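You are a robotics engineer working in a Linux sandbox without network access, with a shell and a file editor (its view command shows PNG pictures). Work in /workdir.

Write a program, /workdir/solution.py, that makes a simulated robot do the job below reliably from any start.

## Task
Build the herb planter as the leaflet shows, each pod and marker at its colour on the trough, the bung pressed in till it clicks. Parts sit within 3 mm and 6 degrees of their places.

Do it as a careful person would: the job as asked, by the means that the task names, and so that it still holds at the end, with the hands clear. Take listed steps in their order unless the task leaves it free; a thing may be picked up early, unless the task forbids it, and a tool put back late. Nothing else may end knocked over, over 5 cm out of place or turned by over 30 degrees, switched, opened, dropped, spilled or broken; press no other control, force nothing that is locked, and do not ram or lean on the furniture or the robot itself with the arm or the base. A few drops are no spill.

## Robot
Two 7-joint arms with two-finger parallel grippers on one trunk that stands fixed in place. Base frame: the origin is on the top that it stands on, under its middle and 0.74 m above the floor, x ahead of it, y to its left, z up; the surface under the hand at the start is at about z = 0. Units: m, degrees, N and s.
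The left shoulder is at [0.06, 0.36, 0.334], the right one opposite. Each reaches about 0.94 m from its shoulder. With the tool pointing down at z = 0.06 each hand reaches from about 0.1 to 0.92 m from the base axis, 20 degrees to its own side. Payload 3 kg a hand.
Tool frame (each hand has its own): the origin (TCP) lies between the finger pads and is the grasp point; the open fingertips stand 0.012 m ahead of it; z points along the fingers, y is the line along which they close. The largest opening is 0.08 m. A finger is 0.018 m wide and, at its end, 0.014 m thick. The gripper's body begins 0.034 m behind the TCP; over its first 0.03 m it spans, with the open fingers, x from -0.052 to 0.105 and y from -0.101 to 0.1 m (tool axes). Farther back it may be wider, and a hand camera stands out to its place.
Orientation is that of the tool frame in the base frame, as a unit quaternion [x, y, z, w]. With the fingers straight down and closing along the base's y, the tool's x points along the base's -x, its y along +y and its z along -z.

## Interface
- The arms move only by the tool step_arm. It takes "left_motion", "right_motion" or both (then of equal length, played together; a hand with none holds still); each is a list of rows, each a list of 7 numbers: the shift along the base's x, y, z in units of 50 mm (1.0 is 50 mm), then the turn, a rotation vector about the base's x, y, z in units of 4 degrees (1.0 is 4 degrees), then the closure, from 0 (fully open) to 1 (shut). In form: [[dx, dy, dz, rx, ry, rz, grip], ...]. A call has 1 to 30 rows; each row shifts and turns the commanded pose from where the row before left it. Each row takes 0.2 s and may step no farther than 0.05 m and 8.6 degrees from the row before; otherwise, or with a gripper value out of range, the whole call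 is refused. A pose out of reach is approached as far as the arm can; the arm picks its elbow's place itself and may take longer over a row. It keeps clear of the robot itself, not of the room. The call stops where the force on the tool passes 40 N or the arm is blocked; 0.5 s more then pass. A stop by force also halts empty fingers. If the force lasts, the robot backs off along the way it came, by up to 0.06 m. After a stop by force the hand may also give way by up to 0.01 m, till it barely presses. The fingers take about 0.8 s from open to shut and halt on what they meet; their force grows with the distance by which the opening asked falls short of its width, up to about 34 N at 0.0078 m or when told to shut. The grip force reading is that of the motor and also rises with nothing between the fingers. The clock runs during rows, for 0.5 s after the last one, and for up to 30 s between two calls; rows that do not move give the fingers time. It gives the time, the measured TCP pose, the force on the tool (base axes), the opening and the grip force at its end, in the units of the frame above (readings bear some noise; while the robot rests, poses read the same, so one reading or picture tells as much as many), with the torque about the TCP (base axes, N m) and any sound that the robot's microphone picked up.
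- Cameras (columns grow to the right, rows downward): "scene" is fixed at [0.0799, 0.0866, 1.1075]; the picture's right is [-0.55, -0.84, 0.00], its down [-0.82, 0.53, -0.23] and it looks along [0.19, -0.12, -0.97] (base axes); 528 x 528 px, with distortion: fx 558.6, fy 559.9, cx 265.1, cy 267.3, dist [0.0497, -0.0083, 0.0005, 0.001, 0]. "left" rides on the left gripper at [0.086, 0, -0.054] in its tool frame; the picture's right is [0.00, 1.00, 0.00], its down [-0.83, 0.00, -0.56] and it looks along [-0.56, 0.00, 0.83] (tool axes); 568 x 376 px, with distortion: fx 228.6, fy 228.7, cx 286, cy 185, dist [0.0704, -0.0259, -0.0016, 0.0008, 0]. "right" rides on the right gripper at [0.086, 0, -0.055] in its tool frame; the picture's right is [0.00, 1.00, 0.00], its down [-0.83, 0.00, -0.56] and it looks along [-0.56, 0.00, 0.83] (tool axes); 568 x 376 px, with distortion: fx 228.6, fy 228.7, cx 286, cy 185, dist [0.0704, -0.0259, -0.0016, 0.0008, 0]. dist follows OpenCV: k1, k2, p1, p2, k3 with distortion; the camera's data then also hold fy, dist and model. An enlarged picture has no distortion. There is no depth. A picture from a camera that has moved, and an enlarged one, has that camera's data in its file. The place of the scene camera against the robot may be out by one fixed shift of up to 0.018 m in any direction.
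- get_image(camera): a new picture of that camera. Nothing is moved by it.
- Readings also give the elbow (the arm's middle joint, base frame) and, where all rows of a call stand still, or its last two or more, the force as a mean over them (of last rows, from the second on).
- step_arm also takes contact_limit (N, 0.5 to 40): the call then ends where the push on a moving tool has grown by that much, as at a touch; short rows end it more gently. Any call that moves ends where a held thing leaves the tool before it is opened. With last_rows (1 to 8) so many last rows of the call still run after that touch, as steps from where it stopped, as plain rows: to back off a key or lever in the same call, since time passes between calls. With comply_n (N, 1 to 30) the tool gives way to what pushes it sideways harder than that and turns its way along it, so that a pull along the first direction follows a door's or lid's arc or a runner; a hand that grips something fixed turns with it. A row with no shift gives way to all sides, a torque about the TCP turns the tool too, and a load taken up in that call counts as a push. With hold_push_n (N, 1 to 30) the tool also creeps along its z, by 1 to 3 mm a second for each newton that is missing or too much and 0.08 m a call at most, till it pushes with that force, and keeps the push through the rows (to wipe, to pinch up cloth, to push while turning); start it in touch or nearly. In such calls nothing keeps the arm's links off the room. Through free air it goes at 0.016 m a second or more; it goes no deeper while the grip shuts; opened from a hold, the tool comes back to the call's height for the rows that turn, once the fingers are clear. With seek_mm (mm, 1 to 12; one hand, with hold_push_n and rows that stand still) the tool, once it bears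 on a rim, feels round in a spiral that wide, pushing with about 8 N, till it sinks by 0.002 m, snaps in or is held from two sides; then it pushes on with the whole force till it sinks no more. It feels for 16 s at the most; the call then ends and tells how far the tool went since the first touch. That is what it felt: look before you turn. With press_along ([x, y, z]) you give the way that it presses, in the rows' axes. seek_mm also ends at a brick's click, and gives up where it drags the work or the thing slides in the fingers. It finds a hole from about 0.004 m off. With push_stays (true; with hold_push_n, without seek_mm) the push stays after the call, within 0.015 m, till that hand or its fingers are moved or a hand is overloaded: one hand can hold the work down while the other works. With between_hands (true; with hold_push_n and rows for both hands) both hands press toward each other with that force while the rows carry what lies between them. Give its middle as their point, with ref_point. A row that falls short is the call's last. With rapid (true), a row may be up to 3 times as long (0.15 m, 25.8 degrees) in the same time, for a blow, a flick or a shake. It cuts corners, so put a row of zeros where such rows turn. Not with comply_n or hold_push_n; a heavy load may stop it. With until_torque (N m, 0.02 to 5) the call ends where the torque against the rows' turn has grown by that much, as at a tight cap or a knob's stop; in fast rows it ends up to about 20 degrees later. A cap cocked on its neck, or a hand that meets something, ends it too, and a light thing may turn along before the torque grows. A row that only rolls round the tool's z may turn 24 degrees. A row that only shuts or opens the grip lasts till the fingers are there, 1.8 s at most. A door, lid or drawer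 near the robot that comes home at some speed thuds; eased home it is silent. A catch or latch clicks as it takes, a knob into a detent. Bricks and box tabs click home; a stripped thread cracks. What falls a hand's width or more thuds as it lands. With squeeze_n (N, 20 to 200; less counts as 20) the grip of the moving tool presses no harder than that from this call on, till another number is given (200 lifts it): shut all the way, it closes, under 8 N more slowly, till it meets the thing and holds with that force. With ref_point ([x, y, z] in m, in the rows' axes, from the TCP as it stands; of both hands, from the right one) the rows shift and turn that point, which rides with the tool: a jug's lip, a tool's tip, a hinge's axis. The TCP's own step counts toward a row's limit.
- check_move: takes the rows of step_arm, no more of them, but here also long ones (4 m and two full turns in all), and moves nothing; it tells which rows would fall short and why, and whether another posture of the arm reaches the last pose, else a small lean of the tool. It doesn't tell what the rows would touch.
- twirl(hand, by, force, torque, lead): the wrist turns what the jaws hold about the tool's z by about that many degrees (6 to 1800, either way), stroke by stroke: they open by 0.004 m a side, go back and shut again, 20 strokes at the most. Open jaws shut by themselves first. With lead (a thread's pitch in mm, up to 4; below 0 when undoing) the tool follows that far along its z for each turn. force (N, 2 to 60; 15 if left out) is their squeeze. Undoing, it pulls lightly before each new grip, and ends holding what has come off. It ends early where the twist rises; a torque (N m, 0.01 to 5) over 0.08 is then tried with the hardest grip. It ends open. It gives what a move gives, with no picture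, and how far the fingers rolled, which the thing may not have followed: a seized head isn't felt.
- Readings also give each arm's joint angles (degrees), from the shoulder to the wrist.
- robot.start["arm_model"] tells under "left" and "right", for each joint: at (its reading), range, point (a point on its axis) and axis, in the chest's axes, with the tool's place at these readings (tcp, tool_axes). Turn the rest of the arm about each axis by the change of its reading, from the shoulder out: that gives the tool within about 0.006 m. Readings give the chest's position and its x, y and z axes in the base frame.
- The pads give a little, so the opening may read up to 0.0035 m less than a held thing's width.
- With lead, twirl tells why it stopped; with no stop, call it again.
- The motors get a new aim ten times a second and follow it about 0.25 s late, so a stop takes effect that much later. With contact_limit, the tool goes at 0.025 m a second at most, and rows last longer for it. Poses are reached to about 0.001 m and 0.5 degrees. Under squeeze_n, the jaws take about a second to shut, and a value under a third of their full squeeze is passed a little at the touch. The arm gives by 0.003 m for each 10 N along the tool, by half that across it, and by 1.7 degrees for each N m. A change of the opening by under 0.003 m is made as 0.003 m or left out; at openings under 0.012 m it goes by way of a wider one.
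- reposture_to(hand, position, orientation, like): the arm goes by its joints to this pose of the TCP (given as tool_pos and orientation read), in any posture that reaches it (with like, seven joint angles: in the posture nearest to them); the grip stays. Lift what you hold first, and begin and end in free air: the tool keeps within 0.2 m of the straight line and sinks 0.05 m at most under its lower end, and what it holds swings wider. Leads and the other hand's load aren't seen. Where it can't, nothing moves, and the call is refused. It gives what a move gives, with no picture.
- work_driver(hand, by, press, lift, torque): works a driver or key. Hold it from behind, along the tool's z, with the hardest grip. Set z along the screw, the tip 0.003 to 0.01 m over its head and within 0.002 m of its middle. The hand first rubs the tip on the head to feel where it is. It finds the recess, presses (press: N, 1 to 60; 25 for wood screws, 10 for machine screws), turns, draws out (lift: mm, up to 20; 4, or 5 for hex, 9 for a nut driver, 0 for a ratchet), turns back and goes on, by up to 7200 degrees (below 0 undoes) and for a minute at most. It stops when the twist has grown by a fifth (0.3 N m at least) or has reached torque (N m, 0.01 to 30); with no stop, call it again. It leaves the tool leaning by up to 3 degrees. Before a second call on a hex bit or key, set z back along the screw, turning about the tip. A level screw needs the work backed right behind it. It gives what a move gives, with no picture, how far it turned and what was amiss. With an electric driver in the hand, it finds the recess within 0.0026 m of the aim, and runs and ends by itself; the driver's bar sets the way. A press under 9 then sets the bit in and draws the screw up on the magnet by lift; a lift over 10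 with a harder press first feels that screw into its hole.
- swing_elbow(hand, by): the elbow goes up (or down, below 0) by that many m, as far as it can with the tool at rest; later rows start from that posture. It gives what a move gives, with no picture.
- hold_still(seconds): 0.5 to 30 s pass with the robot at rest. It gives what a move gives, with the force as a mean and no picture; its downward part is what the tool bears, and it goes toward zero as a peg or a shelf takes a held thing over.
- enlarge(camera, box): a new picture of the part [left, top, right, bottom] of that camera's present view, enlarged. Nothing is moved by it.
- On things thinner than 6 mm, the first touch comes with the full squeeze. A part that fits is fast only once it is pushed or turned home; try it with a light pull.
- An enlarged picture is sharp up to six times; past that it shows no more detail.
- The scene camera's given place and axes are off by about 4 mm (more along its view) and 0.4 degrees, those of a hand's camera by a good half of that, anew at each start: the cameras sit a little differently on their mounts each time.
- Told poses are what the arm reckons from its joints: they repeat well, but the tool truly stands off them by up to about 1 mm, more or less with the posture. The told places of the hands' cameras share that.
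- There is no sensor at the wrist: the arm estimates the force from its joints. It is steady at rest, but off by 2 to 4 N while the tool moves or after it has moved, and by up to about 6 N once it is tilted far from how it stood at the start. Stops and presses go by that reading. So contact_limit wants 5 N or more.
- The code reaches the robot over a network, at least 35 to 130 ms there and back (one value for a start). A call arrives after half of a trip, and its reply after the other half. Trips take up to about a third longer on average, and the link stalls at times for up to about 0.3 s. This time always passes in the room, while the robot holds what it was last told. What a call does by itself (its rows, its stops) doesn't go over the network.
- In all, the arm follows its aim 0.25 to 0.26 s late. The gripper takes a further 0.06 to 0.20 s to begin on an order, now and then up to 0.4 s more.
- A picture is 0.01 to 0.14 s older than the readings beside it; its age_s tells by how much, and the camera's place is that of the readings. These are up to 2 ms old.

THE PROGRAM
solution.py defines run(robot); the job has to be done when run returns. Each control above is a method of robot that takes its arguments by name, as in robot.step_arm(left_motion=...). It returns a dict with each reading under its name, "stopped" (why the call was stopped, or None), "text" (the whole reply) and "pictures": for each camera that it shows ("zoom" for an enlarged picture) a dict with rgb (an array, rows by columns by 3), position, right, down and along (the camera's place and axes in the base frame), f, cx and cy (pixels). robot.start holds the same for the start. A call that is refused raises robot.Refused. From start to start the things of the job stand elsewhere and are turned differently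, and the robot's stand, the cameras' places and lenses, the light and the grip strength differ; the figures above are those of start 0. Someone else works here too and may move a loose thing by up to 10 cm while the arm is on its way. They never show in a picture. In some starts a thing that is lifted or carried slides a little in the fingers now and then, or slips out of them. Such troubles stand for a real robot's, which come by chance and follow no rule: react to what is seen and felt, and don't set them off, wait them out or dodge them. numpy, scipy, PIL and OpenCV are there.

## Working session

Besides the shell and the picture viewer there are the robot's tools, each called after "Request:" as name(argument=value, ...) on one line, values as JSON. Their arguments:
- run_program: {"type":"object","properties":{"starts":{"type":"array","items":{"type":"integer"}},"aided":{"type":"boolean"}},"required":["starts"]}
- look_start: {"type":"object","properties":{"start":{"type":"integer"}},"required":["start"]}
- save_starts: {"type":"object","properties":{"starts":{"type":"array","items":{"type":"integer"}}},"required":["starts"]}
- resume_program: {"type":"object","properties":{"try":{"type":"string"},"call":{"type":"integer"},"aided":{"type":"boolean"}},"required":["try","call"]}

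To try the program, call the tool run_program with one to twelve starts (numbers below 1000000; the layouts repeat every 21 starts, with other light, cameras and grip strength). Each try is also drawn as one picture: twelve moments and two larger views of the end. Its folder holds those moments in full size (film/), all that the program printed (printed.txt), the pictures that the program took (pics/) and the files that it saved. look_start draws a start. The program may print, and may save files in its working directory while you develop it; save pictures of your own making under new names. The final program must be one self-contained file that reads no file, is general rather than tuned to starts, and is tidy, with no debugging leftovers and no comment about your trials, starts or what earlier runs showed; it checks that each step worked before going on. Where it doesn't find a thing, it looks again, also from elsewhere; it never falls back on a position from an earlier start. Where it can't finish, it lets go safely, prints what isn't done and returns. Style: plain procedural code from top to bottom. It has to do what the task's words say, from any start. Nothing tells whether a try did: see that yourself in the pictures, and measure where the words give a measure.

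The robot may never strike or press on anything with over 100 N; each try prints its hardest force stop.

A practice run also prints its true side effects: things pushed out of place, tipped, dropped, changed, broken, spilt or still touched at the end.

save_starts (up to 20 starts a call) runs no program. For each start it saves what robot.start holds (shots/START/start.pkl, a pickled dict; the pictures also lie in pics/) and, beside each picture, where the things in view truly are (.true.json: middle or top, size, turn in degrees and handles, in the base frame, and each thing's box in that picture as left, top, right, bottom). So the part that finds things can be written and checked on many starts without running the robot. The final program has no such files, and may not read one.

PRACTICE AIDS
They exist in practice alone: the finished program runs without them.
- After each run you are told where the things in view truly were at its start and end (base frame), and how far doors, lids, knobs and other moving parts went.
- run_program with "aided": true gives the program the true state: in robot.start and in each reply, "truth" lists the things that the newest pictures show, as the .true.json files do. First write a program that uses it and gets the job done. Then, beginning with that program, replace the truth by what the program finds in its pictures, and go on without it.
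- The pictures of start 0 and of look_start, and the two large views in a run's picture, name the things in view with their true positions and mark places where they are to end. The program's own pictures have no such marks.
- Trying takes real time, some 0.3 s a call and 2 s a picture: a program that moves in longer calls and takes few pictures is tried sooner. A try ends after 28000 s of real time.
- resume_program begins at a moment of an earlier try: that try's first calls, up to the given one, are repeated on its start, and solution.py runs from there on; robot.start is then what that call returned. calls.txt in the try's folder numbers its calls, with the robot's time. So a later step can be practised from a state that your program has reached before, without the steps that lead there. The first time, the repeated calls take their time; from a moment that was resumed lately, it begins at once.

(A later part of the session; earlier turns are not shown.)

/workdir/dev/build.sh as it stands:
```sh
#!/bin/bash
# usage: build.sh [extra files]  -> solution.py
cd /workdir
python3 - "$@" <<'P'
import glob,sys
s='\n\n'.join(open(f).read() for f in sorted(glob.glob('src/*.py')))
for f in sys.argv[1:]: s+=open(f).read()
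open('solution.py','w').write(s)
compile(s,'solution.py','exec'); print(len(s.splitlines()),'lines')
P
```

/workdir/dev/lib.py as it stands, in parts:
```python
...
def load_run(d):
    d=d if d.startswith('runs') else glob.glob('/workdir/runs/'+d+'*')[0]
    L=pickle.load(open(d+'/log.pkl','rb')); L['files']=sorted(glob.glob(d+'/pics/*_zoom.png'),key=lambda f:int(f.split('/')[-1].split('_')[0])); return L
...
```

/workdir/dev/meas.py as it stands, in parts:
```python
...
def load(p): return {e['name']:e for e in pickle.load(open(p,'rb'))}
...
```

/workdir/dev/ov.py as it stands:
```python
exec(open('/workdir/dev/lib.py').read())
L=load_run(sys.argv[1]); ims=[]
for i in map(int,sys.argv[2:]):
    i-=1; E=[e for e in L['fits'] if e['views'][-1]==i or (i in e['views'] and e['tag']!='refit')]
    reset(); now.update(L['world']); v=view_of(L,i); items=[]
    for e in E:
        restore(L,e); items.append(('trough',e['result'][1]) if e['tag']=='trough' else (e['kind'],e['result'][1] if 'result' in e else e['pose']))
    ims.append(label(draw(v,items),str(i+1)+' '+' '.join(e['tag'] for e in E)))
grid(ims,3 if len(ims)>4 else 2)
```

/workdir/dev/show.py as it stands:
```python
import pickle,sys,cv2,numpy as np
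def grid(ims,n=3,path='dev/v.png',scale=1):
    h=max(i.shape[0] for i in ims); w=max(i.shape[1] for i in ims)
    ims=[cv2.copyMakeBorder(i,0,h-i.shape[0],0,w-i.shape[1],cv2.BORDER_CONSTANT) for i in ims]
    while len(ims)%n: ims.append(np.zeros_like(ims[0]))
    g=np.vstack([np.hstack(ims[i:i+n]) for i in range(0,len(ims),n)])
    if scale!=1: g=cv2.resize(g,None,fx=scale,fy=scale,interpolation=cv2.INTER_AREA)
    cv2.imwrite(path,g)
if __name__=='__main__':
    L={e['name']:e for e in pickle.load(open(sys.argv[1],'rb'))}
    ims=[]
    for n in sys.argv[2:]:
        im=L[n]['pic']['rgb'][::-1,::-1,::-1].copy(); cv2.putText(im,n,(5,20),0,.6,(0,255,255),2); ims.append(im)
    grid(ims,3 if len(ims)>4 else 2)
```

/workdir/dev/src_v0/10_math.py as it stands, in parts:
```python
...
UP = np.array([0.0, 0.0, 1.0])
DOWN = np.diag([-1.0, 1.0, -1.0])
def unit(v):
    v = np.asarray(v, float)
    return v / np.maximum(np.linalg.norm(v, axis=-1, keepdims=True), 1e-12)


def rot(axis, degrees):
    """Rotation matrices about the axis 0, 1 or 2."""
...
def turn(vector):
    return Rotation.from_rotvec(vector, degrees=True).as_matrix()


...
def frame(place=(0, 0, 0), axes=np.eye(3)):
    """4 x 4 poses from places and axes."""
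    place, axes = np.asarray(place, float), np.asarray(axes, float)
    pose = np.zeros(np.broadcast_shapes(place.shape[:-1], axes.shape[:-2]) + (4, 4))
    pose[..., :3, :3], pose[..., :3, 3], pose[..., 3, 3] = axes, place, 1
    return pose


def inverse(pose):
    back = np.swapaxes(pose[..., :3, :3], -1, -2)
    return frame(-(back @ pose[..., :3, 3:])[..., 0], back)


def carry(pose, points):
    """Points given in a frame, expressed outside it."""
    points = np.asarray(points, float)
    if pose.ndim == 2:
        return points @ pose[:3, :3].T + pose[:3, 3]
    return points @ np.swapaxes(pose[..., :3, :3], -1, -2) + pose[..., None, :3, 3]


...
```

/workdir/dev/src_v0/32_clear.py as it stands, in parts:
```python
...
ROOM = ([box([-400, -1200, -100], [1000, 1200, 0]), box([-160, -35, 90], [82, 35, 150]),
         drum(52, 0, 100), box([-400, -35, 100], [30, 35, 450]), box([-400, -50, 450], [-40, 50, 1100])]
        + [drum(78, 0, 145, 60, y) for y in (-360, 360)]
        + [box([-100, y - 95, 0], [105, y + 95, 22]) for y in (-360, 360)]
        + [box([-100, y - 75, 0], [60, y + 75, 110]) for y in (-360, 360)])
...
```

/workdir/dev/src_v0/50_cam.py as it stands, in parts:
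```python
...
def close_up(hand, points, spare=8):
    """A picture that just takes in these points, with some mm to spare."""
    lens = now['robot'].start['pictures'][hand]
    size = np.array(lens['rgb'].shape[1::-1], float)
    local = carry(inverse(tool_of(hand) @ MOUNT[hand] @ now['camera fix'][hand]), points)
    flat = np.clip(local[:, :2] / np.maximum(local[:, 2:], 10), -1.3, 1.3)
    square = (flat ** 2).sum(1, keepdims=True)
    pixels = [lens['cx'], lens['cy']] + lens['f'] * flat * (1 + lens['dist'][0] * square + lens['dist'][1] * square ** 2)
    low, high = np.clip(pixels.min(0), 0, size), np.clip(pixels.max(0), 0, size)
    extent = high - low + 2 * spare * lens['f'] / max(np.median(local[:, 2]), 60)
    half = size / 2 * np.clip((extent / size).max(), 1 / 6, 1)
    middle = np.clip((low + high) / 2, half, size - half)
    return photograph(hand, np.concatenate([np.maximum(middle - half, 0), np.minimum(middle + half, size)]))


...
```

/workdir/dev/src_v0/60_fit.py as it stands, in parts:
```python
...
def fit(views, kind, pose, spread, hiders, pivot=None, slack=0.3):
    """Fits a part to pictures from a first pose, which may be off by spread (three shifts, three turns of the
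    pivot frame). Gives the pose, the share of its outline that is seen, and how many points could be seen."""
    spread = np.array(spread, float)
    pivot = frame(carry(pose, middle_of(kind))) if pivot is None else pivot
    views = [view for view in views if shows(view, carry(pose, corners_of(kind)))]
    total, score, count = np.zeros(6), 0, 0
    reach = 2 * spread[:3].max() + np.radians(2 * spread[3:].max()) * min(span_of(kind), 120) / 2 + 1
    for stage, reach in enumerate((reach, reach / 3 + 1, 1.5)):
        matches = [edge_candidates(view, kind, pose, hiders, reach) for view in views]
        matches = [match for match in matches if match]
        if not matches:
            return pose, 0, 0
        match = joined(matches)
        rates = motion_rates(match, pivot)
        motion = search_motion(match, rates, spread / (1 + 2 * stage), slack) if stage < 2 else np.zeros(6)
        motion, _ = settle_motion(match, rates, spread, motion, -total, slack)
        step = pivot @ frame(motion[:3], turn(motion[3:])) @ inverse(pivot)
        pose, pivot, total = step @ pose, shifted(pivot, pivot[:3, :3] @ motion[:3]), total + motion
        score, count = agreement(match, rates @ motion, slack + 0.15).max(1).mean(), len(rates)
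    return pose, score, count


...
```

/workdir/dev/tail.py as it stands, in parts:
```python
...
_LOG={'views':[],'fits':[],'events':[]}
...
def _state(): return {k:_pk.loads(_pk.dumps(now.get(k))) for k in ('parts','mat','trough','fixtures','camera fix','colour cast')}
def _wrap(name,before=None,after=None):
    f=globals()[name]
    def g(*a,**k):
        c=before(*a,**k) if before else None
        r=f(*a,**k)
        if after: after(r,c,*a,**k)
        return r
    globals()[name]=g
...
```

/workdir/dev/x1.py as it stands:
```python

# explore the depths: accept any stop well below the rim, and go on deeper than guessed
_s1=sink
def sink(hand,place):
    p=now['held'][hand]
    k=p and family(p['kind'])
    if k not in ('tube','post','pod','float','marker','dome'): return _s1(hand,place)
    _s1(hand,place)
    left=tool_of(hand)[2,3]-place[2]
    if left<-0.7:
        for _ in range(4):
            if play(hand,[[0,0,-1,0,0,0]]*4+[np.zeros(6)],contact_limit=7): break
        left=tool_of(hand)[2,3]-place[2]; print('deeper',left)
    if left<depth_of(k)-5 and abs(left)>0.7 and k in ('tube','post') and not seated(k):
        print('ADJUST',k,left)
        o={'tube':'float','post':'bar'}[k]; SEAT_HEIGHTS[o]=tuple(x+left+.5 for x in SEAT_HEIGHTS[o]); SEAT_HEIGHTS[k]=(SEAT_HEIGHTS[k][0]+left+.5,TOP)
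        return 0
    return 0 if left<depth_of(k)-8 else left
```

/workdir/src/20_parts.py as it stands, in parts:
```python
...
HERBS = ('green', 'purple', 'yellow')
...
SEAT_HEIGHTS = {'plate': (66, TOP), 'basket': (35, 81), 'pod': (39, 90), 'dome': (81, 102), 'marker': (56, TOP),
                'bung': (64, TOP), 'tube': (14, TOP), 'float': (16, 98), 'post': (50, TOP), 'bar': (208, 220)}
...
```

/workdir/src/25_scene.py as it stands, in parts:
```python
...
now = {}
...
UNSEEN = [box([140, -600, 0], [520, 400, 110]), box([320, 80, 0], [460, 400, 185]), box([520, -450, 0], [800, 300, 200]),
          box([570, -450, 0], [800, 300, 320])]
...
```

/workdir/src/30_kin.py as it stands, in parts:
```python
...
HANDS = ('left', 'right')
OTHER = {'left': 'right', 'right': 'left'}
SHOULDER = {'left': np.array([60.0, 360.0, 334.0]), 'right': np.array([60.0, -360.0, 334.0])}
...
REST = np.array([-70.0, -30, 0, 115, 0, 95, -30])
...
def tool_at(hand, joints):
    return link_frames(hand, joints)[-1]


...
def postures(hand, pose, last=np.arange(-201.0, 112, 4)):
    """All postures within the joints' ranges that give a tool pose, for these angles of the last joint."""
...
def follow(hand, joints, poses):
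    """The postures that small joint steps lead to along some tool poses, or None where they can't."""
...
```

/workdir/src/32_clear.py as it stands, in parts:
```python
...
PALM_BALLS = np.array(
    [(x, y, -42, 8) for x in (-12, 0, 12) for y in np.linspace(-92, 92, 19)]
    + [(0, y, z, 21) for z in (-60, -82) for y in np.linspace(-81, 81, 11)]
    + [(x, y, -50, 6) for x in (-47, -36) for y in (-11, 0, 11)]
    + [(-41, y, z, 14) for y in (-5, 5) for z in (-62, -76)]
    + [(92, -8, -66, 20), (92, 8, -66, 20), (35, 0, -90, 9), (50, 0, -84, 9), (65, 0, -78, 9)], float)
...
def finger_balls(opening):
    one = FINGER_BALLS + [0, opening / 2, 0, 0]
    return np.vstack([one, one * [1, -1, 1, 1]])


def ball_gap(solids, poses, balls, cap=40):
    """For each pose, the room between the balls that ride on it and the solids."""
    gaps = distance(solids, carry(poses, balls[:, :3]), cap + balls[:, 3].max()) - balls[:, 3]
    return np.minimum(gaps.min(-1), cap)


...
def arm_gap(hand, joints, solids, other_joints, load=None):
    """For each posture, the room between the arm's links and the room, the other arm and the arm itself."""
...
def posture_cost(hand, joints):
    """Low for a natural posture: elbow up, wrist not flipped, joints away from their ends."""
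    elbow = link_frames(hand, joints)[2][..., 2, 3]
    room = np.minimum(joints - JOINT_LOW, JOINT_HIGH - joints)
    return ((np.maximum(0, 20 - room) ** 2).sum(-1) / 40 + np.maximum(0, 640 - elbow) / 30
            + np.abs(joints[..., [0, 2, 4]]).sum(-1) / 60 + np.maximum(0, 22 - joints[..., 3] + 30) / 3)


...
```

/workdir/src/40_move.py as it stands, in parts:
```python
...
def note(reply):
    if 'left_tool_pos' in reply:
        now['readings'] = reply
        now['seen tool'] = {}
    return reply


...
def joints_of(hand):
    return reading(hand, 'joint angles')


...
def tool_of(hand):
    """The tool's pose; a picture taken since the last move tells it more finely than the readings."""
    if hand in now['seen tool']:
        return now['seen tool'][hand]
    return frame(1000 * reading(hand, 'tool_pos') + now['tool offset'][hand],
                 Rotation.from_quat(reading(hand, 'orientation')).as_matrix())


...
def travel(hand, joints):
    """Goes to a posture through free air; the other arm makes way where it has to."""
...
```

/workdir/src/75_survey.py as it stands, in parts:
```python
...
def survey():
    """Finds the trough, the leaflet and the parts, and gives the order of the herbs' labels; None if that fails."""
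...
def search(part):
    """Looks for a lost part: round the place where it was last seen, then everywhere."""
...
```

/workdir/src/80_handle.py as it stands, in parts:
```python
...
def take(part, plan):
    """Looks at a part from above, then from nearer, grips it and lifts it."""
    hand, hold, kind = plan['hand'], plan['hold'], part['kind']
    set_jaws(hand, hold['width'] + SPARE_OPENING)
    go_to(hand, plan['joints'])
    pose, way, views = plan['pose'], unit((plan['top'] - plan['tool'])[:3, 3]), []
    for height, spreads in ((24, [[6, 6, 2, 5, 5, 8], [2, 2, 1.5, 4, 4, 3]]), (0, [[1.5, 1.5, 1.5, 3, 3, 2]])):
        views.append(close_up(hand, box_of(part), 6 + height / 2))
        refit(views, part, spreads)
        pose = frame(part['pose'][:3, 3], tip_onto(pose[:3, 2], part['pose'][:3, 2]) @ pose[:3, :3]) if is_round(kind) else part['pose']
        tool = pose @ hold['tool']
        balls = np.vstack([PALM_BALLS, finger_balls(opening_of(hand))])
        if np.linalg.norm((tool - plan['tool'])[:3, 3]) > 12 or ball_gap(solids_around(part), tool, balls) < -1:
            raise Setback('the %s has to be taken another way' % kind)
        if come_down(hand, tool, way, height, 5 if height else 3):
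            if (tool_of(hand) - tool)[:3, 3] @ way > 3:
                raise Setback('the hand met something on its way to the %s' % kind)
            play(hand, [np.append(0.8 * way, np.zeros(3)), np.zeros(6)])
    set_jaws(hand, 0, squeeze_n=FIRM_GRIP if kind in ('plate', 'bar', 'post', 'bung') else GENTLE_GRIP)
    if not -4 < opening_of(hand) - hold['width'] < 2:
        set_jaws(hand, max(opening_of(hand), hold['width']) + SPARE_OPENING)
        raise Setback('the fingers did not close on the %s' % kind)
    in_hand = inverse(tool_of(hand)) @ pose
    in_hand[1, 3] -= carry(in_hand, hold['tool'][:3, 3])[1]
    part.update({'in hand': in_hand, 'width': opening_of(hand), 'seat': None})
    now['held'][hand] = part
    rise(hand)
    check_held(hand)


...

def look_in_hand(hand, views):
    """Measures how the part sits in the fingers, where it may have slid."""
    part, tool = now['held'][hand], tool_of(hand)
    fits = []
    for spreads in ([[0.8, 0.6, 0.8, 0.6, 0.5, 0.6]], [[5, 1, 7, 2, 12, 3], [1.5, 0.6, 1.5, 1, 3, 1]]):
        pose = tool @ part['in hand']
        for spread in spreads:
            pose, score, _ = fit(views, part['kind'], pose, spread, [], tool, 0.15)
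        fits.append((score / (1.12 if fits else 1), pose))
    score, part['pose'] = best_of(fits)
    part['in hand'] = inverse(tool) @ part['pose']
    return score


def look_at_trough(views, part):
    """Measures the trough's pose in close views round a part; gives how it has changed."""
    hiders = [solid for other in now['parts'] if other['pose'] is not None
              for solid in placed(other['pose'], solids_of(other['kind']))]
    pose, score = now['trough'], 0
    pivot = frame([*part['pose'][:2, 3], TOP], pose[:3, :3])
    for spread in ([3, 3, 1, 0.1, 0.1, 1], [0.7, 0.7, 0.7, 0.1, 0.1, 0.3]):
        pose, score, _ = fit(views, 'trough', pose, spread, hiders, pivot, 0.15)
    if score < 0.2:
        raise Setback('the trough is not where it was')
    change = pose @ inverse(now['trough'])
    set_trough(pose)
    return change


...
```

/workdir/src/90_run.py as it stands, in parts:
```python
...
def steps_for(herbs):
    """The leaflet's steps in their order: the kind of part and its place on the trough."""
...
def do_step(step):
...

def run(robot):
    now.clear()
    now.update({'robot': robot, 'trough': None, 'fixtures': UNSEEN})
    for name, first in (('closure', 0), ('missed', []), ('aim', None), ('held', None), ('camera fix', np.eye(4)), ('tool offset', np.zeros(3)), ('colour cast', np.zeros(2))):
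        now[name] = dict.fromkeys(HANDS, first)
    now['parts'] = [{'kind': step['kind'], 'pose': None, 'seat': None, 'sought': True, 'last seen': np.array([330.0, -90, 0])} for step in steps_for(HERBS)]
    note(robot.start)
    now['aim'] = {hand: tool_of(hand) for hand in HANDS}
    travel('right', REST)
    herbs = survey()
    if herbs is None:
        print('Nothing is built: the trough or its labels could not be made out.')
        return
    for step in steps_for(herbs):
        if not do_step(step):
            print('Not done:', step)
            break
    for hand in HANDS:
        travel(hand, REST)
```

```bash
cd /workdir; python3 - <<'P'
def sub(f,a,b,n=1):
    s=open(f).read(); assert a in s,(f,a); open(f,'w').write(s.replace(a,b,n))
def cut(f,a,b,new):
    s=open(f).read(); i=s.index(a); j=s.index(b,i) if b else len(s); open(f,'w').write(s[:i]+new+s[j:])
sub('src/10_math.py','''def carry(pose''','''def trued(pose):
    """The same pose without the rounding errors that pile up in its axes."""
    return frame(pose[:3, 3], Rotation.from_matrix(pose[:3, :3]).as_matrix())


def carry(pose''')
sub('src/60_fit.py',"pose, pivot, total = step @ pose,","pose, pivot, total = trued(step @ pose),")
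sub('src/80_handle.py',"part.update({'in hand': in_hand,","part.update({'in hand': in_hand, 'gripped': in_hand,")
cut('src/80_handle.py','def look_in_hand','def look_at_trough','''def look_in_hand(hand, views):
    """Measures how the part sits in the fingers: as it was gripped, unless the pictures show that it has slid."""
    part, tool = now['held'][hand], tool_of(hand)
    fits = []
    for spreads in ([[0.8, 0.6, 0.8, 0.6, 0.5, 0.6]], [[5, 1, 7, 2, 12, 3], [1.5, 0.6, 1.5, 1, 3, 1]]):
        pose = tool @ part['gripped']
        for spread in spreads:
            pose, score, _ = fit(views, part['kind'], pose, spread, [], tool, 0.15)
        fits.append((score, pose))
    slid = fits[1][0] > 1.12 * fits[0][0]
    score, part['pose'] = fits[int(slid)]
    part['in hand'] = inverse(tool) @ part['pose']
    if slid:
        part['gripped'] = part['in hand']
    return score


''')
cut('src/90_run.py','def run(robot)',None,'''def build(steps):
    for number, step in enumerate(steps):
        if not do_step(step):
            return steps[number:]
    return []


def begin(robot):
    now.clear()
    now.update({'robot': robot, 'trough': None, 'fixtures': UNSEEN, 'lens': robot.start['pictures']})
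    for name, first in (('closure', 0), ('missed', []), ('held', None), ('camera fix', np.eye(4)),
                        ('tool offset', np.zeros(3)), ('colour cast', np.zeros(2))):
        now[name] = dict.fromkeys(HANDS, first)
    now['parts'] = [{'kind': step['kind'], 'pose': None, 'seat': None, 'sought': True, 'last seen': np.array([330.0, -90, 0])}
                    for step in steps_for(HERBS)]
    note(robot.start)
    now['aim'] = {hand: tool_of(hand) for hand in HANDS}


def run(robot):
    begin(robot)
    travel('right', REST)
    herbs = survey()
    if herbs is None:
        print('Nothing is built: the trough or its labels could not be made out.')
        return
    left = build(steps_for(herbs))
    if left:
        print('Not done:', left)
    for hand in HANDS:
        travel(hand, REST)
''')
sub('src/50_cam.py',"now['robot'].start['pictures'][hand]","now['lens'][hand]",2)
open('dev/tail.py','a').write('''
def _save(step):
    s={k:v for k,v in now.items() if k not in('robot','lens')}; s['readings']={k:v for k,v in now['readings'].items() if k not in('pictures','truth','text')}
    s['lens']={h:dict(now['lens'][h],rgb=now['lens'][h]['rgb'].shape) for h in HANDS}
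    _LOG.setdefault('saves',[]).append((step,_pk.dumps(s),dict(SEAT_HEIGHTS)))
_wrap('do_step',before=_save)
''')
open('dev/resume.py','w').write('''exec(open('/workdir/dev/lib.py').read())
import base64,zlib
L=load_run(sys.argv[1]); kind=sys.argv[2]; n=int(sys.argv[3]) if len(sys.argv)>3 else 0
step,blob,_=[s for s in L['saves'] if kind in s[0]['kind']][n]
t=pickle.loads(blob)['readings']['t']; d=L['files'][0].rsplit('/',2)[0]
C=[l.split() for l in open(d+'/calls.txt') if l[0].isdigit()]
c=min([c for c in C if c[3]!='enlarge'],key=lambda c:abs(float(c[1])-t)); print(d,'call',c,t)
open('/workdir/dev/r.py','w').write("""
import base64 as _b,zlib as _z
def _run(robot):
    now.clear(); now.update(_pk.loads(_z.decompress(_b.b64decode(%r)))); now['robot']=robot
    for h in HANDS: now['lens'][h]['rgb']=np.zeros(now['lens'][h]['rgb'])
    note(robot.start); _LOG['world']=_state()
    S=steps_for(HERBS); finish(build(S[S.index(%r):]))
"""%(base64.b64encode(zlib.compress(blob)),step))
''')
sub('src/90_run.py','''def begin(robot)''','''def finish(left):
    if left:
        print('Not done:', left)
    for hand in HANDS:
        travel(hand, REST)


def begin(robot)''')
cut('src/90_run.py',"    left = build(steps_for(herbs))",None,"    finish(build(steps_for(herbs)))\n")
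P
dev/build.sh dev/tail.py dev/x1.py
```

```text
1909 lines
```

Request:
run_program(starts=[0], aided=true)

```text
start 0: the program ran to its end; ended at 738 s after 406 calls; force stops 1, the hardest at 40 N; side effects: none; picture: runs/023_start0/film.png
truly, at the start (base frame, m): herb planter trough middle [0.348, -0.083, 0.041], turned -87.0 degrees; pot plate middle [0.204, -0.101, 0.018], turned 79.0 degrees; pot basket middle [0.291, -0.34, 0.038], turned -77.0 degrees; seedling dome middle [0.258, -0.475, 0.037], turned 178.0 degrees; basil pod middle [0.319, 0.141, 0.042], turned -87.0 degrees; basil marker middle [0.28, 0.204, 0.034], turned -87.0 degrees; pot basket middle [0.221, -0.335, 0.038], turned 93.0 degrees; seedling dome middle [0.358, -0.452, 0.037], turned -9.0 degrees; thyme pod middle [0.46, 0.18, 0.042], turned -155.0 degrees; thyme marker middle [0.335, 0.207, 0.034], turned -87.0 degrees; pot basket middle [0.37, -0.299, 0.038], turned 141.0 degrees; seedling dome middle [0.489, -0.418, 0.037], turned -102.0 degrees; chives pod middle [0.254, 0.062, 0.042], turned -102.0 degrees; chives marker middle [0.225, 0.201, 0.034], turned -87.0 degrees; gauge tube middle [0.237, 0.267, 0.052], turned -87.0 degrees; level float middle [0.302, 0.27, 0.06], turned -87.0 degrees
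truly, at the end (base frame, m): herb planter trough middle [0.348, -0.083, 0.041], turned -87.0 degrees; pot plate middle [0.356, -0.083, 0.074], turned 93.0 degrees; pot basket middle [0.355, -0.083, 0.063], turned -8.0 degrees; seedling dome middle [0.359, -0.148, 0.108], turned 14.0 degrees; basil pod middle [0.351, -0.016, 0.071], turned -88.0 degrees; basil marker middle [0.305, -0.018, 0.079], turned -87.0 degrees; pot basket middle [0.359, -0.148, 0.063], turned 168.0 degrees; seedling dome middle [0.355, -0.083, 0.108], turned 50.0 degrees; thyme pod middle [0.355, -0.082, 0.071], turned 171.0 degrees; thyme marker middle [0.309, -0.085, 0.079], turned -87.0 degrees; pot basket middle [0.352, -0.017, 0.063], turned 102.0 degrees; seedling dome middle [0.351, -0.017, 0.108], turned -94.0 degrees; chives pod middle [0.359, -0.147, 0.071], turned -145.0 degrees; chives marker middle [0.225, 0.201, 0.034], turned -87.0 degrees; gauge tube middle [0.237, 0.267, 0.052], turned -87.0 degrees; level float middle [0.302, 0.27, 0.06], turned -87.0 degrees
h, approached as far as the arm can': "row 3 (row 3: the arm would meet the robot's body; short by 0.003 m and 0.0 degrees)"}
Trying again: the fingers did not close on the yellow marker.
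[ 686 118] == yellow marker: left cost 32 lean 15 yaw -177 at [227. 202.  10.   0. -87.]  (2s)
[ 691 119]    refit 0.55 (was 0.75) [-0.22 -0.13 -0.01] tilt 0.0 free 0.55/0.7
[ 693 119]      stopped: None {'left hand out of reach, approached as far as the arm can': "row 7 (row 7: the arm would meet the robot's body; short by 0.004 m and 0.0 degrees)"}
[ 693 120]    refit 0.67 (was 0.75) [0.   0.13 0.3 ] tilt 0.0 free 0.67/1.0
[ 695 120]      stopped: None {'left hand out of reach, approached as far as the arm can': "row 4 (row 4: the arm would meet the robot's body; short by 0.003 m and 0.0 degrees)"}
Trying again: the fingers did not close on the yellow marker.
[ 700 120] == yellow marker: left cost 32 lean 15 yaw -177 at [226. 202.  10.   0. -87.]  (2s)
[ 706 121]    refit 0.55 (was 0.75) [ 0.14  0.05 -0.18] tilt 0.0 free 0.55/0.9
[ 708 121]      stopped: None {'left hand out of reach, approached as far as the arm can': "row 7 (row 7: the arm would meet the robot's body; short by 0.004 m and 0.0 degrees)"}
[ 708 122]    refit 0.70 (was 0.75) [-0.03 -0.01  0.07] tilt 0.0 free 0.70/0.5
[ 710 122]      stopped: None {'left hand out of reach, approached as far as the arm can': "row 4 (row 4: the arm would meet the robot's body; short by 0.003 m and 0.0 degrees)"}
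Trying again: the fingers did not close on the yellow marker.
[ 715 122] == yellow marker: left cost 32 lean 15 yaw -177 at [226. 202.  10.   0. -87.]  (2s)
[ 721 123]    refit 0.55 (was 0.75) [ 0.07  0.02 -0.12] tilt 0.0 free 0.55/0.7
[ 723 123]      stopped: None {'left hand out of reach, approached as far as the arm can': "row 8 (row 8: the arm would meet the robot's body; short by 0.005 m and 0.0 degrees)"}
[ 723 124]    refit 0.68 (was 0.75) [-0.06 -0.11  0.25] tilt 0.0 free 0.68/0.9
[ 724 124]      stopped: None {'left hand out of reach, approached as far as the arm can': "row 2 (row 2: the arm would meet the robot's body; short by 0.003 m and 0.0 degrees)"}
Trying again: the fingers did not close on the yellow marker.
Not done: [{'kind': 'yellow marker', 'place': (66.0, -39)}, {'kind': 'bung', 'place': (-121, -30)}, {'kind': 'tube', 'place': (121, -30)}, {'kind': 'float', 'place': (121, -30)}, {'kind': 'post', 'place': (148, 8)}, {'kind': 'post', 'place': (-148, 8)}, {'kind': 'bar', 'place': (0, 8)}]
cpu 110
```

```bash
cd /workdir; awk '/== basket: right/{f=1} f' runs/023_start0/printed.txt | grep -v 'refit\|  trough' | cut -c1-190 | sed 's/  */ /g' | head -92
```

```text
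[ 193 37] == basket: right cost 27 lean 37 yaw 11 at [ 221. -334. 10. 0. -139.] (7s)
Trying again: the basket is not where it was.
[ 220 39] search basket [ 220.5 -334.47 37.03]
[ 227 43] found (array([ 271.09, -368.67, 10.09, 0.01, 62.62]), '0.59')
[ 227 43] == basket: left cost 16 lean 8 yaw 18 at [ 271. -369. 10. 0. 63.] (4s)
[ 253 43] stopped: None {'left hand out of reach, approached as far as the arm can': 'row 21 (row 21: the arm would meet the other arm; short by 0.009 m and 1.0 degrees)'}
[ 253 43] glide False [ 272.28 -368.3 170.51]
Trying again: the left arm found no free way.
[ 253 43] == basket: left cost 16 lean 8 yaw 18 at [ 271. -369. 10. 0. 63.] (3s)
[ 269 43] stopped: None {'left hand out of reach, approached as far as the arm can': 'row 3 (row 3: the arm would meet the other arm; short by 0.009 m and 1.0 degrees)'}
[ 269 43] glide False [ 272.28 -368.3 170.51]
Trying again: the left arm found no free way.
[ 269 43] == basket: left cost 16 lean 15 yaw 33 at [ 271. -369. 10. 0. 63.] (3s)
[ 282 43] glide True [ 273.17 -367.35 170.26]
[ 295 45] held 51.1 [ 0.33 -0.12 -0.06 -0.12 -0.24 -0.06]
[ 302 47] in hand 0.57 bottom [ 0.52 0.19 -0.21] top [ 0.71 0.16 -0.26] turn [-0.03 -0.21 -0. ]
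[ 304 49] in hand 0.53 bottom [-0.02 -0.03 0.05] top [ 0.11 -0.02 0.02] turn [ 0.01 -0.14 -0. ]
[ 310 49] sink left 0.3 F [0.2 3.2 5. ] off [ 0.29 -0.17] at [66.2 8.38 35.28] open 51.1
[ 314 50] confirm 0.46 [ 0.08 -1.78 -0.35 -0.92 -0.16 0. ]
 truth pot basket [-0.23 -1.23 0.59] [0.035, 0.09] 0
[ 314 50] == green pod: right cost 7 lean 0 yaw -132 at [319. 142. 10. 0. -27.] (1s)
[ 340 52] held 33.7 [ 0.12 0.14 -0.09 0.12 0.24 0.14]
[ 343 54] in hand 0.86 bottom [-1.58 0.25 1.08] top [-0.55 0.32 1.08] turn [ 0.07 -0.94 0. ]
[ 346 56] in hand 0.84 bottom [ 0.04 -0.02 -0.05] top [-0.07 -0.02 -0.05] turn [ 0. 0.09 -0. ]
[ 353 56] stopped: stopped in row 29 (right hand): touch 
[ 353 56] sink left 0.1 F [0.4 0.5 1.2] off [-0.05 0.39] at [-66.33 8.03 39.14] open 33.7
[ 356 57] confirm 0.92 [-1.7 -0.31 1.37 0.05 0.13 -0. ]
 truth basil pod [-0.09 -0.74 1.7 ] [0.039, 0.102] 0
[ 356 57] == purple pod: left cost 5 lean 0 yaw -173 at [460. 181. 10. 0. 37.] (1s)
[ 381 59] held 33.7 [-0.02 -0.08 -0.14 -0.07 -0.25 -0.09]
[ 383 61] in hand 0.82 bottom [-1.3 -0.7 0.58] top [-0.59 0.11 0.59] turn [ 0.73 -0.64 -0. ]
[ 386 63] in hand 0.81 bottom [ 0.13 0.03 -0.02] top [ 0.1 0.09 -0.02] turn [0.05 0.03 0. ]
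[ 393 63] sink left 0.6 F [-0.6 1.7 5.8] off [ 0.36 -0.05] at [ 0. 8.56 39.59] open 33.7
[ 397 64] confirm 0.89 [-0.73 1.19 1.41 0.22 -0.25 0. ]
 truth thyme pod [ 0.06 -0.23 0.7 ] [0.039, 0.102] 0
[ 397 64] == yellow pod: right cost 7 lean 0 yaw 166 at [254. 63. 10. 0. 31.] (1s)
[ 424 66] held 33.7 [-0.1 -0.14 -0.42 -0.12 0.17 0.15]
[ 429 68] in hand 0.84 bottom [-1.45 0.14 1.04] top [-0.72 0.2 1.04] turn [ 0.05 -0.67 -0. ]
[ 431 70] in hand 0.80 bottom [0.02 0. 0.02] top [0.01 0.03 0.02] turn [0.03 0.01 0. ]
[ 438 70] stopped: stopped in row 29 (right hand): touch 
[ 438 70] sink left 0.3 F [0.3 0.3 1. ] off [ 0.33 -0. ] at [66.11 8.34 39.32] open 33.7
[ 441 71] confirm 0.94 [ 0.95 1.63 1.52 0.22 -0.09 0. ]
 truth chives pod [ 0.15 -0.66 1.72] [0.039, 0.102] 0
[ 441 71] == dome: right cost 4 lean 0 yaw 129 at [ 487. -417. 10. 0. 144.] (0s)
[ 459 73] held 14.8 [ 0.26 -0.07 -0.38 -0.07 -0.1 -0.16]
[ 463 75] in hand 0.37 bottom [-0.21 0.27 0.32] top [-0. 0.32 0.32] turn [ 0.06 -0.23 -0. ]
[ 465 77] in hand 0.39 bottom [-1.49 0.35 0.61] top [-0.7 0.04 0.62] turn [-0.33 -0.86 -0. ]
[ 467 79] in hand 0.41 bottom [-0.47 0.33 -0.67] top [ 0.94 -0.83 -0.6 ] turn [-1.24 -1.53 -0.16]
[ 468 81] in hand 0.40 bottom [-0.37 0.23 0.07] top [-0.09 -0.02 0.09] turn [-0.27 -0.3 -0. ]
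[ 472 81] stopped: stopped in row 15 (right hand): touch 
[ 472 81] sink left 9.1 F [-0.3 1. -0.1] off [ 0.21 -0.49] at [-65.53 8.32 90.12] open 15.2
[ 476 82] confirm 0.46 [ 0.17 1.74 -1.04 1.47 -1.59 0.01]
 truth seedling dome [-1.2 -1.52 1.94] [0.081, 0.134] 0
[ 476 82] == dome: right cost 8 lean 8 yaw 154 at [ 357. -450. 10. 0. 109.] (1s)
[ 489 84] stopped: stopped in row 11 (right hand): touch 
[ 495 84] held 14.8 [ 0.38 0.07 -1.9 0.07 -0.32 0.1 ]
[ 499 86] in hand 0.44 bottom [0.17 0.03 0.19] top [0.29 0.37 0.2 ] turn [ 0.36 -0.13 0.05]
[ 502 88] in hand 0.38 bottom [-3.53 0.64 2.11] top [-2.28 -0.19 2.31] turn [-0.89 -1.36 -0.11]
[ 503 90] in hand 0.31 bottom [ 0.31 0.22 -0.13] top [ 0.13 -0.11 -0.15] turn [-0.35 0.19 -0.06]
[ 508 90] sink left -1.7 F [-1.2 0.8 -0.7] off [-0.08 -0.04] at [ 0.13 7.92 79.29] open 14.8
[ 509 90] stopped: stopped in row 3 (right hand): touch 
deeper -2.1126671410626727
[ 513 91] confirm 0.50 [-3.23 0.52 -0.34 0.87 2.28 -0.01]
 truth seedling dome [-0.24 -1.62 1.82] [0.081, 0.134] 0
[ 513 91] == dome: right cost 19 lean 15 yaw -13 at [ 257. -473. 9. 1. 166.] (4s)
[ 532 93] stopped: stopped in row 11 (right hand): the force on the tool passed its limit at 40 N (the readings are from after the stop) 
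[ 538 93] held 15.2 [-0.7 -0.11 -2.73 -0.12 0.02 0.01]
[ 547 93] glide True [ 484.21 -337.06 226.67]
[ 551 95] in hand 0.36 bottom [ 0.62 -0.28 0.44] top [-0.3 0.55 0.21] turn [0.85 1.03 0.26]
[ 553 97] in hand 0.35 bottom [-0.05 0.06 -0.09] top [-0. -0.06 -0.08] turn [-0.13 -0.05 -0.04]
[ 558 97] stopped: stopped in row 21 (right hand): touch 
[ 558 97] sink left 0.2 F [-0.5 -0.7 0.3] off [0.32 0.05] at [66.06 8.41 81.23] open 15.2
[ 562 98] confirm 0.53 [-1.8 0.71 0.65 0.86 2.1 -0.02]
 truth seedling dome [ 0.43 -0.97 1.96] [0.081, 0.134] 0
[ 562 98] == green marker: right cost 14 lean 7 yaw -177 at [281. 206. 11. 0. -87.] (0s)
[ 579 100] held 34.0 [-0.04 0.01 0.31 0.2 0.06 -0.13]
[ 581 102] in hand 0.50 bottom [-1.56 0.19 0.24] top [-1.01 0.32 0.18] turn [ 0.17 -0.69 0.02]
[ 584 104] in hand 0.66 bottom [-0.03 -0.01 -0.05] top [ 0.1 0.07 -0.07] turn [ 0.14 -0.17 0.31]
[ 589 104] stopped: stopped in row 20 (right hand): touch 
[ 589 104] sink left -0.3 F [-0.5 0.5 0. ] off [ 0.88 -0.01] at [-65.98 -38.01 55.67] open 34.0
[ 593 105] confirm 0.94 [-0.27 0.77 -0.96 0.09 -0.13 0.09]
 truth basil marker [-0.61 -0.14 1.55] [0.056, 0.102] 0
[ 593 105] == purple marker: right cost 17 lean 0 yaw -177 at [336. 208. 11. 0. -87.] (0s)
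[ 611 107] held 33.7 [ 0.08 -0.31 -0.09 0.03 -0.11 -0.2 ]
[ 615 109] in hand 0.73 bottom [-1.57 0.24 -0.01] top [-0.6 0.35 -0. ] turn [ 0.13 -1.21 0.17]
[ 618 111] in hand 0.75 bottom [0.16 0. 0.01] top [-0.1 -0.03 0.01] turn [-0.04 0.32 -0.13]
[ 622 111] stopped: stopped in row 11 (right hand): touch 
[ 622 111] sink left 17.7 F [-0.3 0. 0.6] off [0.18 0.15] at [ -0.1 -38.79 73.7 ] open 33.7
[ 625 111] stopped: stopped in row 3 (right hand): it sank and bears again, or is held from two sides {'the right tool went since the first touch': [-0.0008, -0.0004, -0.0152]}
[ 625 111] push moved [ -0.9 -0.4 -15.7] F [0.3 0.4 1.5]
[ 627 111] stopped: stopped in row 5 (right hand): touch 
[ 627 111] sink left 2.0 F [0.3 0.5 0.2] off [0. 0.] at [ 0.39 -39.15 58.01] open 33.7
```

```bash
cd /workdir; cat > dev/x2.py <<'P'

def run(robot):
    import pickle,re
    begin(robot); now['parts']=[]; now['fixtures']=[]
    out=[]
    for h,b in (('left','left'),('right','left'),('left','right')):
        travel(OTHER[h],REST); base=SHOULDER[b]*[1,1,0]; sg=1 if b=='left' else -1
        for yaw in range(0,360,45):
          for d in ((-50,-10) if h==b else (-55,-20) if h=='right' else (-10,)):
            out_=rot(2,sg*d)@[1,0,0]
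            for lean in ((0,15,35) if h==b else (0,20)):
                R=turn(np.cross(-UP,-out_)*lean)@rot(2,yaw)@DOWN
                r0=360 if h==b else 330
                p=frame(base+(r0*out_ if h==b else [330,-sg*200,0])+[0,0,280],R); J=postures(h,p)
                if not len(J): continue
                J=J[np.argsort(posture_cost(h,J))[0]]
                try: note(robot.reposture_to(hand=h,position=(p[:3,3]/1000).tolist(),orientation=Rotation.from_matrix(R).as_quat().tolist(),like=J.tolist()))
                except robot.Refused: continue
                now['aim'][h]=p
                for z in (60,160):
                    first=base+r0*out_+[0,0,z]-p[:3,3]
                    rows=[[*(first/100).tolist(),0,0,0,0]]*2+[[*(-out_*8/50).tolist(),0,0,0,0]]*28
                    t=robot.check_move(**{h+'_motion':rows})['text']
                    out.append(dict(h=h,b=b,yaw=yaw,d=d,lean=lean,z=z,J=joints_of(h),O=joints_of(OTHER[h]),p=p,rows=rows,t=t))
    pickle.dump(out,open('self.pkl','wb'))
P
dev/build.sh dev/x2.py
```

```text
1839 lines
```

Request:
run_program(starts=[0], aided=true)

```text
start 0: the program ran to its end; ended at 213 s after 293 calls; force stops 0; side effects: none; picture: runs/024_start0/film.png
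truly, at the start (base frame, m): herb planter trough middle [0.348, -0.083, 0.041], turned -87.0 degrees; pot plate middle [0.204, -0.101, 0.018], turned 79.0 degrees; pot basket middle [0.291, -0.34, 0.038], turned -77.0 degrees; seedling dome middle [0.258, -0.475, 0.037], turned 178.0 degrees; basil pod middle [0.319, 0.141, 0.042], turned -87.0 degrees; basil marker middle [0.28, 0.204, 0.034], turned -87.0 degrees; pot basket middle [0.221, -0.335, 0.038], turned 93.0 degrees; seedling dome middle [0.358, -0.452, 0.037], turned -9.0 degrees; thyme pod middle [0.46, 0.18, 0.042], turned -155.0 degrees; thyme marker middle [0.335, 0.207, 0.034], turned -87.0 degrees; pot basket middle [0.37, -0.299, 0.038], turned 141.0 degrees; seedling dome middle [0.489, -0.418, 0.037], turned -102.0 degrees; chives pod middle [0.254, 0.062, 0.042], turned -102.0 degrees; chives marker middle [0.225, 0.201, 0.034], turned -87.0 degrees; gauge tube middle [0.237, 0.267, 0.052], turned -87.0 degrees; level float middle [0.302, 0.27, 0.06], turned -87.0 degrees
truly, at the end (base frame, m): herb planter trough middle [0.348, -0.083, 0.041], turned -87.0 degrees; pot plate middle [0.204, -0.101, 0.018], turned 79.0 degrees; pot basket middle [0.291, -0.34, 0.038], turned -77.0 degrees; seedling dome middle [0.258, -0.475, 0.037], turned 178.0 degrees; basil pod middle [0.319, 0.141, 0.042], turned -87.0 degrees; basil marker middle [0.28, 0.204, 0.034], turned -87.0 degrees; pot basket middle [0.221, -0.335, 0.038], turned 93.0 degrees; seedling dome middle [0.358, -0.452, 0.037], turned -9.0 degrees; thyme pod middle [0.46, 0.18, 0.042], turned -155.0 degrees; thyme marker middle [0.335, 0.207, 0.034], turned -87.0 degrees; pot basket middle [0.37, -0.299, 0.038], turned 141.0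 degrees; seedling dome middle [0.489, -0.418, 0.037], turned -102.0 degrees; chives pod middle [0.254, 0.062, 0.042], turned -102.0 degrees; chives marker middle [0.225, 0.201, 0.034], turned -87.0 degrees; grow light bar middle [0.465, -0.077, 0.057], turned -87.0 degrees; filler bung middle [0.229, -0.243, 0.021], turned -93.0 degrees
```

```bash
cd /workdir; export OMP_NUM_THREADS=1 OPENBLAS_NUM_THREADS=1; cat > dev/s1.py <<'P'
exec(open('/workdir/dev/lib.py').read())
import re,collections
D=pickle.load(open('runs/024_start0/self.pkl','rb')); B=[]
C=collections.Counter()
for e in D:
    m=re.search(r'\(row (\d+): ([^;]*); short by ([\d.]+) m and ([\d.]+)',e['t'])
    rows=np.array(e['rows'])[:,:3]*50; P=e['p'][:3,3]+rows.cumsum(0)
    C[(e['h'],e['b'],m and m.group(2))]+=1
    if not m or int(m.group(1))<3 or 'meet' not in m.group(2): continue
    k=int(m.group(1))-1; end=P[k]-unit(rows[k])*1000*float(m.group(3))
    path=[frame(a+(b-a)*s,e['p'][:3,:3]) for a,b in ((e['p'][:3,3],P[1]),(P[1],end)) for s in np.linspace(.1,1,10)]
    tr=follow(e['h'],e['J'],path)
    if tr is None: continue
    q=tr[-1]; B.append(dict(e,q=q,why=m.group(2),end=end,gap=arm_gap(e['h'],q[None],ROOM[1:],e['O'])[0],hg=ball_gap(ROOM[1:],tool_at(e['h'],q),np.vstack([PALM_BALLS,finger_balls(80)]),200)))
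pickle.dump(B,open('dev/bounds.pkl','wb'))
print(C)
for key in sorted({(b['h'],b['b'],b['d'],b['lean'],b['z']) for b in B}):
    S=[b for b in B if (b['h'],b['b'],b['d'],b['lean'],b['z'])==key]
    print(key,' '.join('%d:%s%.0f/%.0f/%.0f'%(b['yaw'],b['why'][-1],np.linalg.norm((b['end']-SHOULDER[b['b']])[:2]),b['gap'],b['hg']) for b in S))
P
python3 dev/s1.py
```

```text
Counter({('right', 'left', 'the arm would meet the other arm'): 44, ('left', 'left', 'joint 4 at its end (1 is at the shoulder)'): 32, ('left', 'left', "the arm would meet the robot's body"): 24, ('left', 'left', None): 22, ('left', 'right', 'the arm would meet the other arm'): 22, ('right', 'left', "the arm would meet the robot's body"): 20, ('left', 'left', 'joint 2, 4 at its end (1 is at the shoulder)'): 12, ('left', 'right', "the arm would meet the robot's body"): 10, ('left', 'left', 'joint 4, 7 at its end (1 is at the shoulder)'): 6})
('left', 'left', -50, 35, 60) 90:y176/48/62
('left', 'left', -10, 35, 60) 135:y160/48/53
('left', 'right', -10, 0, 60) 0:y216/-2/26 45:m249/34/77 90:y204/-7/25 135:m186/-24/26 180:m185/-25/52 225:m184/-26/53 270:y208/-3/29 315:m181/-29/22
('left', 'right', -10, 0, 160) 0:m210/-10/70 45:m286/48/136 90:m202/-34/57 135:m210/-3/72 180:m209/-4/99 225:m210/-4/94 270:m210/-34/61 315:m210/-12/72
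('left', 'right', -10, 20, 60) 0:y186/-5/25 45:m186/18/43 90:y183/-3/24 135:y161/-9/21 180:y138/-3/26 225:y137/-9/28 270:y186/-0/27 315:y162/-8/22
('left', 'right', -10, 20, 160) 0:m138/-50/50 45:m210/15/101 90:m173/-41/47 135:m154/-23/38 180:m137/-20/50 225:m130/-35/29 270:m185/-27/58 315:m138/-37/26
('right', 'left', -55, 0, 60) 0:y187/-12/27 45:y207/-4/28 90:m175/-23/46 135:m176/-22/43 180:y190/-9/30 225:y207/-4/28 270:y187/-12/19
('right', 'left', -55, 0, 160) 0:m187/-33/59 45:m186/-41/51 90:m187/-14/76 135:m187/-14/83 180:m199/-27/65 225:m198/-31/55 270:m186/-32/69
('right', 'left', -55, 20, 60) 0:y166/-4/26 45:y185/-1/26 90:y138/-8/29 135:y141/-0/29 180:y166/-4/26 225:y185/-1/26 270:y159/-7/18 315:y182/-9/21
('right', 'left', -55, 20, 160) 0:m159/-40/42 45:m155/-52/32 90:m124/-32/24 135:m126/-34/40 180:m171/-29/52 225:m171/-38/45 270:m125/-68/25
('right', 'left', -20, 0, 60) 0:y208/-18/23 45:m196/-18/25 90:m210/-25/35 135:m187/-28/56 180:m187/-26/55 225:m197/-17/26 270:y203/-10/28
('right', 'left', -20, 0, 160) 0:m200/-36/68 45:m201/-31/60 90:m200/-41/58 135:m200/-38/93 180:m197/-35/90 225:m208/-28/64 270:m207/-33/62 315:m256/-13/104
('right', 'left', -20, 20, 60) 0:m183/-25/27 45:m177/-24/26 90:m192/-28/37 135:y138/-51/27 180:y142/-46/30 225:m176/-26/25 270:y180/-2/25 315:y169/-37/17
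('right', 'left', -20, 20, 160) 0:m138/-74/44 45:m146/-60/28 90:m186/-28/60 135:m138/-44/42 180:m138/-41/44 225:m177/-32/54 270:m180/-33/55 315:m177/-33/77
```

```bash
cd /workdir; export OMP_NUM_THREADS=1 OPENBLAS_NUM_THREADS=1; python3 - <<'P'
exec(open('/workdir/dev/lib.py').read())
import re
D=pickle.load(open('runs/024_start0/self.pkl','rb')); R={}
for e in D:
    if e['h']!=e['b']: continue
    m=re.search(r'\(row (\d+): ([^;]*); short by ([\d.]+) m and ([\d.]+)',e['t'])
    rows=np.array(e['rows'])[:,:3]*50; P=e['p'][:3,3]+rows.cumsum(0); s='-'
    if m:
        k=int(m.group(1))-1; end=P[k]-unit(rows[k])*1000*float(m.group(3)); p=frame(end,e['p'][:3,:3])
        J=postures('left',p,np.arange(-205,115,1.)); q=J[np.argmin(np.abs(J-e['J']).sum(1))] if len(J) else None
        s='%s%.0f'%('B' if 'body' in m.group(2) else 'J',np.linalg.norm((end-SHOULDER['left'])[:2]))
        if s[0]=='B': s+='/h%.0f'%ball_gap(ROOM[1:],p,np.vstack([PALM_BALLS,finger_balls(80)]),200)+('' if q is None else '/q4=%.0f/g%.0f'%(q[3],arm_gap('left',q[None],ROOM[1:],e['O'])[0]))
    R.setdefault((e['d'],e['lean'],e['z']),[]).append('%d:%s'%(e['yaw'],s))
for k,v in R.items(): print(k,' '.join(v))
L=load_run('023'); t=[e[1] for e in L['events'] if "robot's body" in e[1]]; print(t[0][:700])
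P
```

```text
(-50, 0, 60) 0:J236 45:J236 90:B318/h106/q4=161/g48 135:J269 180:J236 225:J237 270:J236 315:J236
(-50, 0, 160) 0:J255 45:J255 90:B273/h123/q4=174/g48 135:J278 180:J255 225:J255 270:J255 315:J255
(-50, 15, 60) 0:J193 45:J193 90:B245/h110/q4=167/g48 135:J216 180:J193 225:J193 270:J193 315:J193
(-50, 15, 160) 0:J194 45:J194 90:B211/h97/q4=174/g46 135:B211/h105/q4=174/g46 180:J194 225:J194 270:J194 315:J194
(-50, 35, 60) 0:J158 45:J161 90:B176/h62/q4=168/g48 135:- 180:J158 225:J161 270:- 315:-
(-50, 35, 160) 0:- 45:- 90:- 135:- 180:- 225:- 270:- 315:-
(-10, 0, 60) 0:J238 45:J238 90:J238 135:B312/h173/q4=162/g48 180:J264 225:J239 270:J239 315:J238
(-10, 0, 160) 0:B261/h102/q4=174/g-31 45:B261/h112/q4=174/g-31 90:B261/h99/q4=174/g-31 135:B274/h147/q4=174/g48 180:J272 225:B261/h112/q4=174/g44 270:B261/h99/q4=174/g-31 315:B261/h116/q4=174/g-31
(-10, 15, 60) 0:J198 45:J198 90:J198 135:B232/h109/q4=174/g41 180:J211 225:J198 270:J198 315:J198
(-10, 15, 160) 0:B204/h96/q4=174/g-19 45:B204/h82/q4=174/g-19 90:B204/h74/q4=174/g-19 135:B212/h102/q4=174/g47 180:B212/h120/q4=174/g47 225:B204/h82/q4=174/g43 270:B204/h74/q4=174/g-19 315:B204/h94/q4=174/g-19
(-10, 35, 60) 0:- 45:J160 90:J161 135:B160/h53/q4=172/g48 180:- 225:J160 270:J161 315:-
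(-10, 35, 160) 0:- 45:- 90:- 135:- 180:- 225:- 270:- 315:-
t: 649.1
left_tool_pos: [0.2202, 0.2011, 0.1235]
left_orientation: [-0.025, 0.991, 0.005, 0.13]
left_contact_force: [0.6, 1.9, 0.6]
left_moment: [-0.21, 0.06, -0.07]
left_opening: 0.0437
left_gripper_force: 0.1
left_joint angles: [-19.7, -21.5, 65.9, 164.3, -150.7, -16.9, -158.2]
left_elbow: [0.006, 0.261, 0.64]
left hand out of reach, approached as far as the arm can: row 4 (row 4: the arm would meet the robot's body; short by 0.004 m and 0.0 degrees)
right_tool_pos: [0.1886, -0.7138, 0.5573]
right_orientation: [0.343, 0.939, 0.001, 0.001]
right_contact_force: [-0.3, 0.5, 0.0]
right_moment: [-0.06, -0.05, -0.18]
right_opening: 0.0437
right_gripper_force: 0.1
right_joint angles: [-67.1, -30.
```

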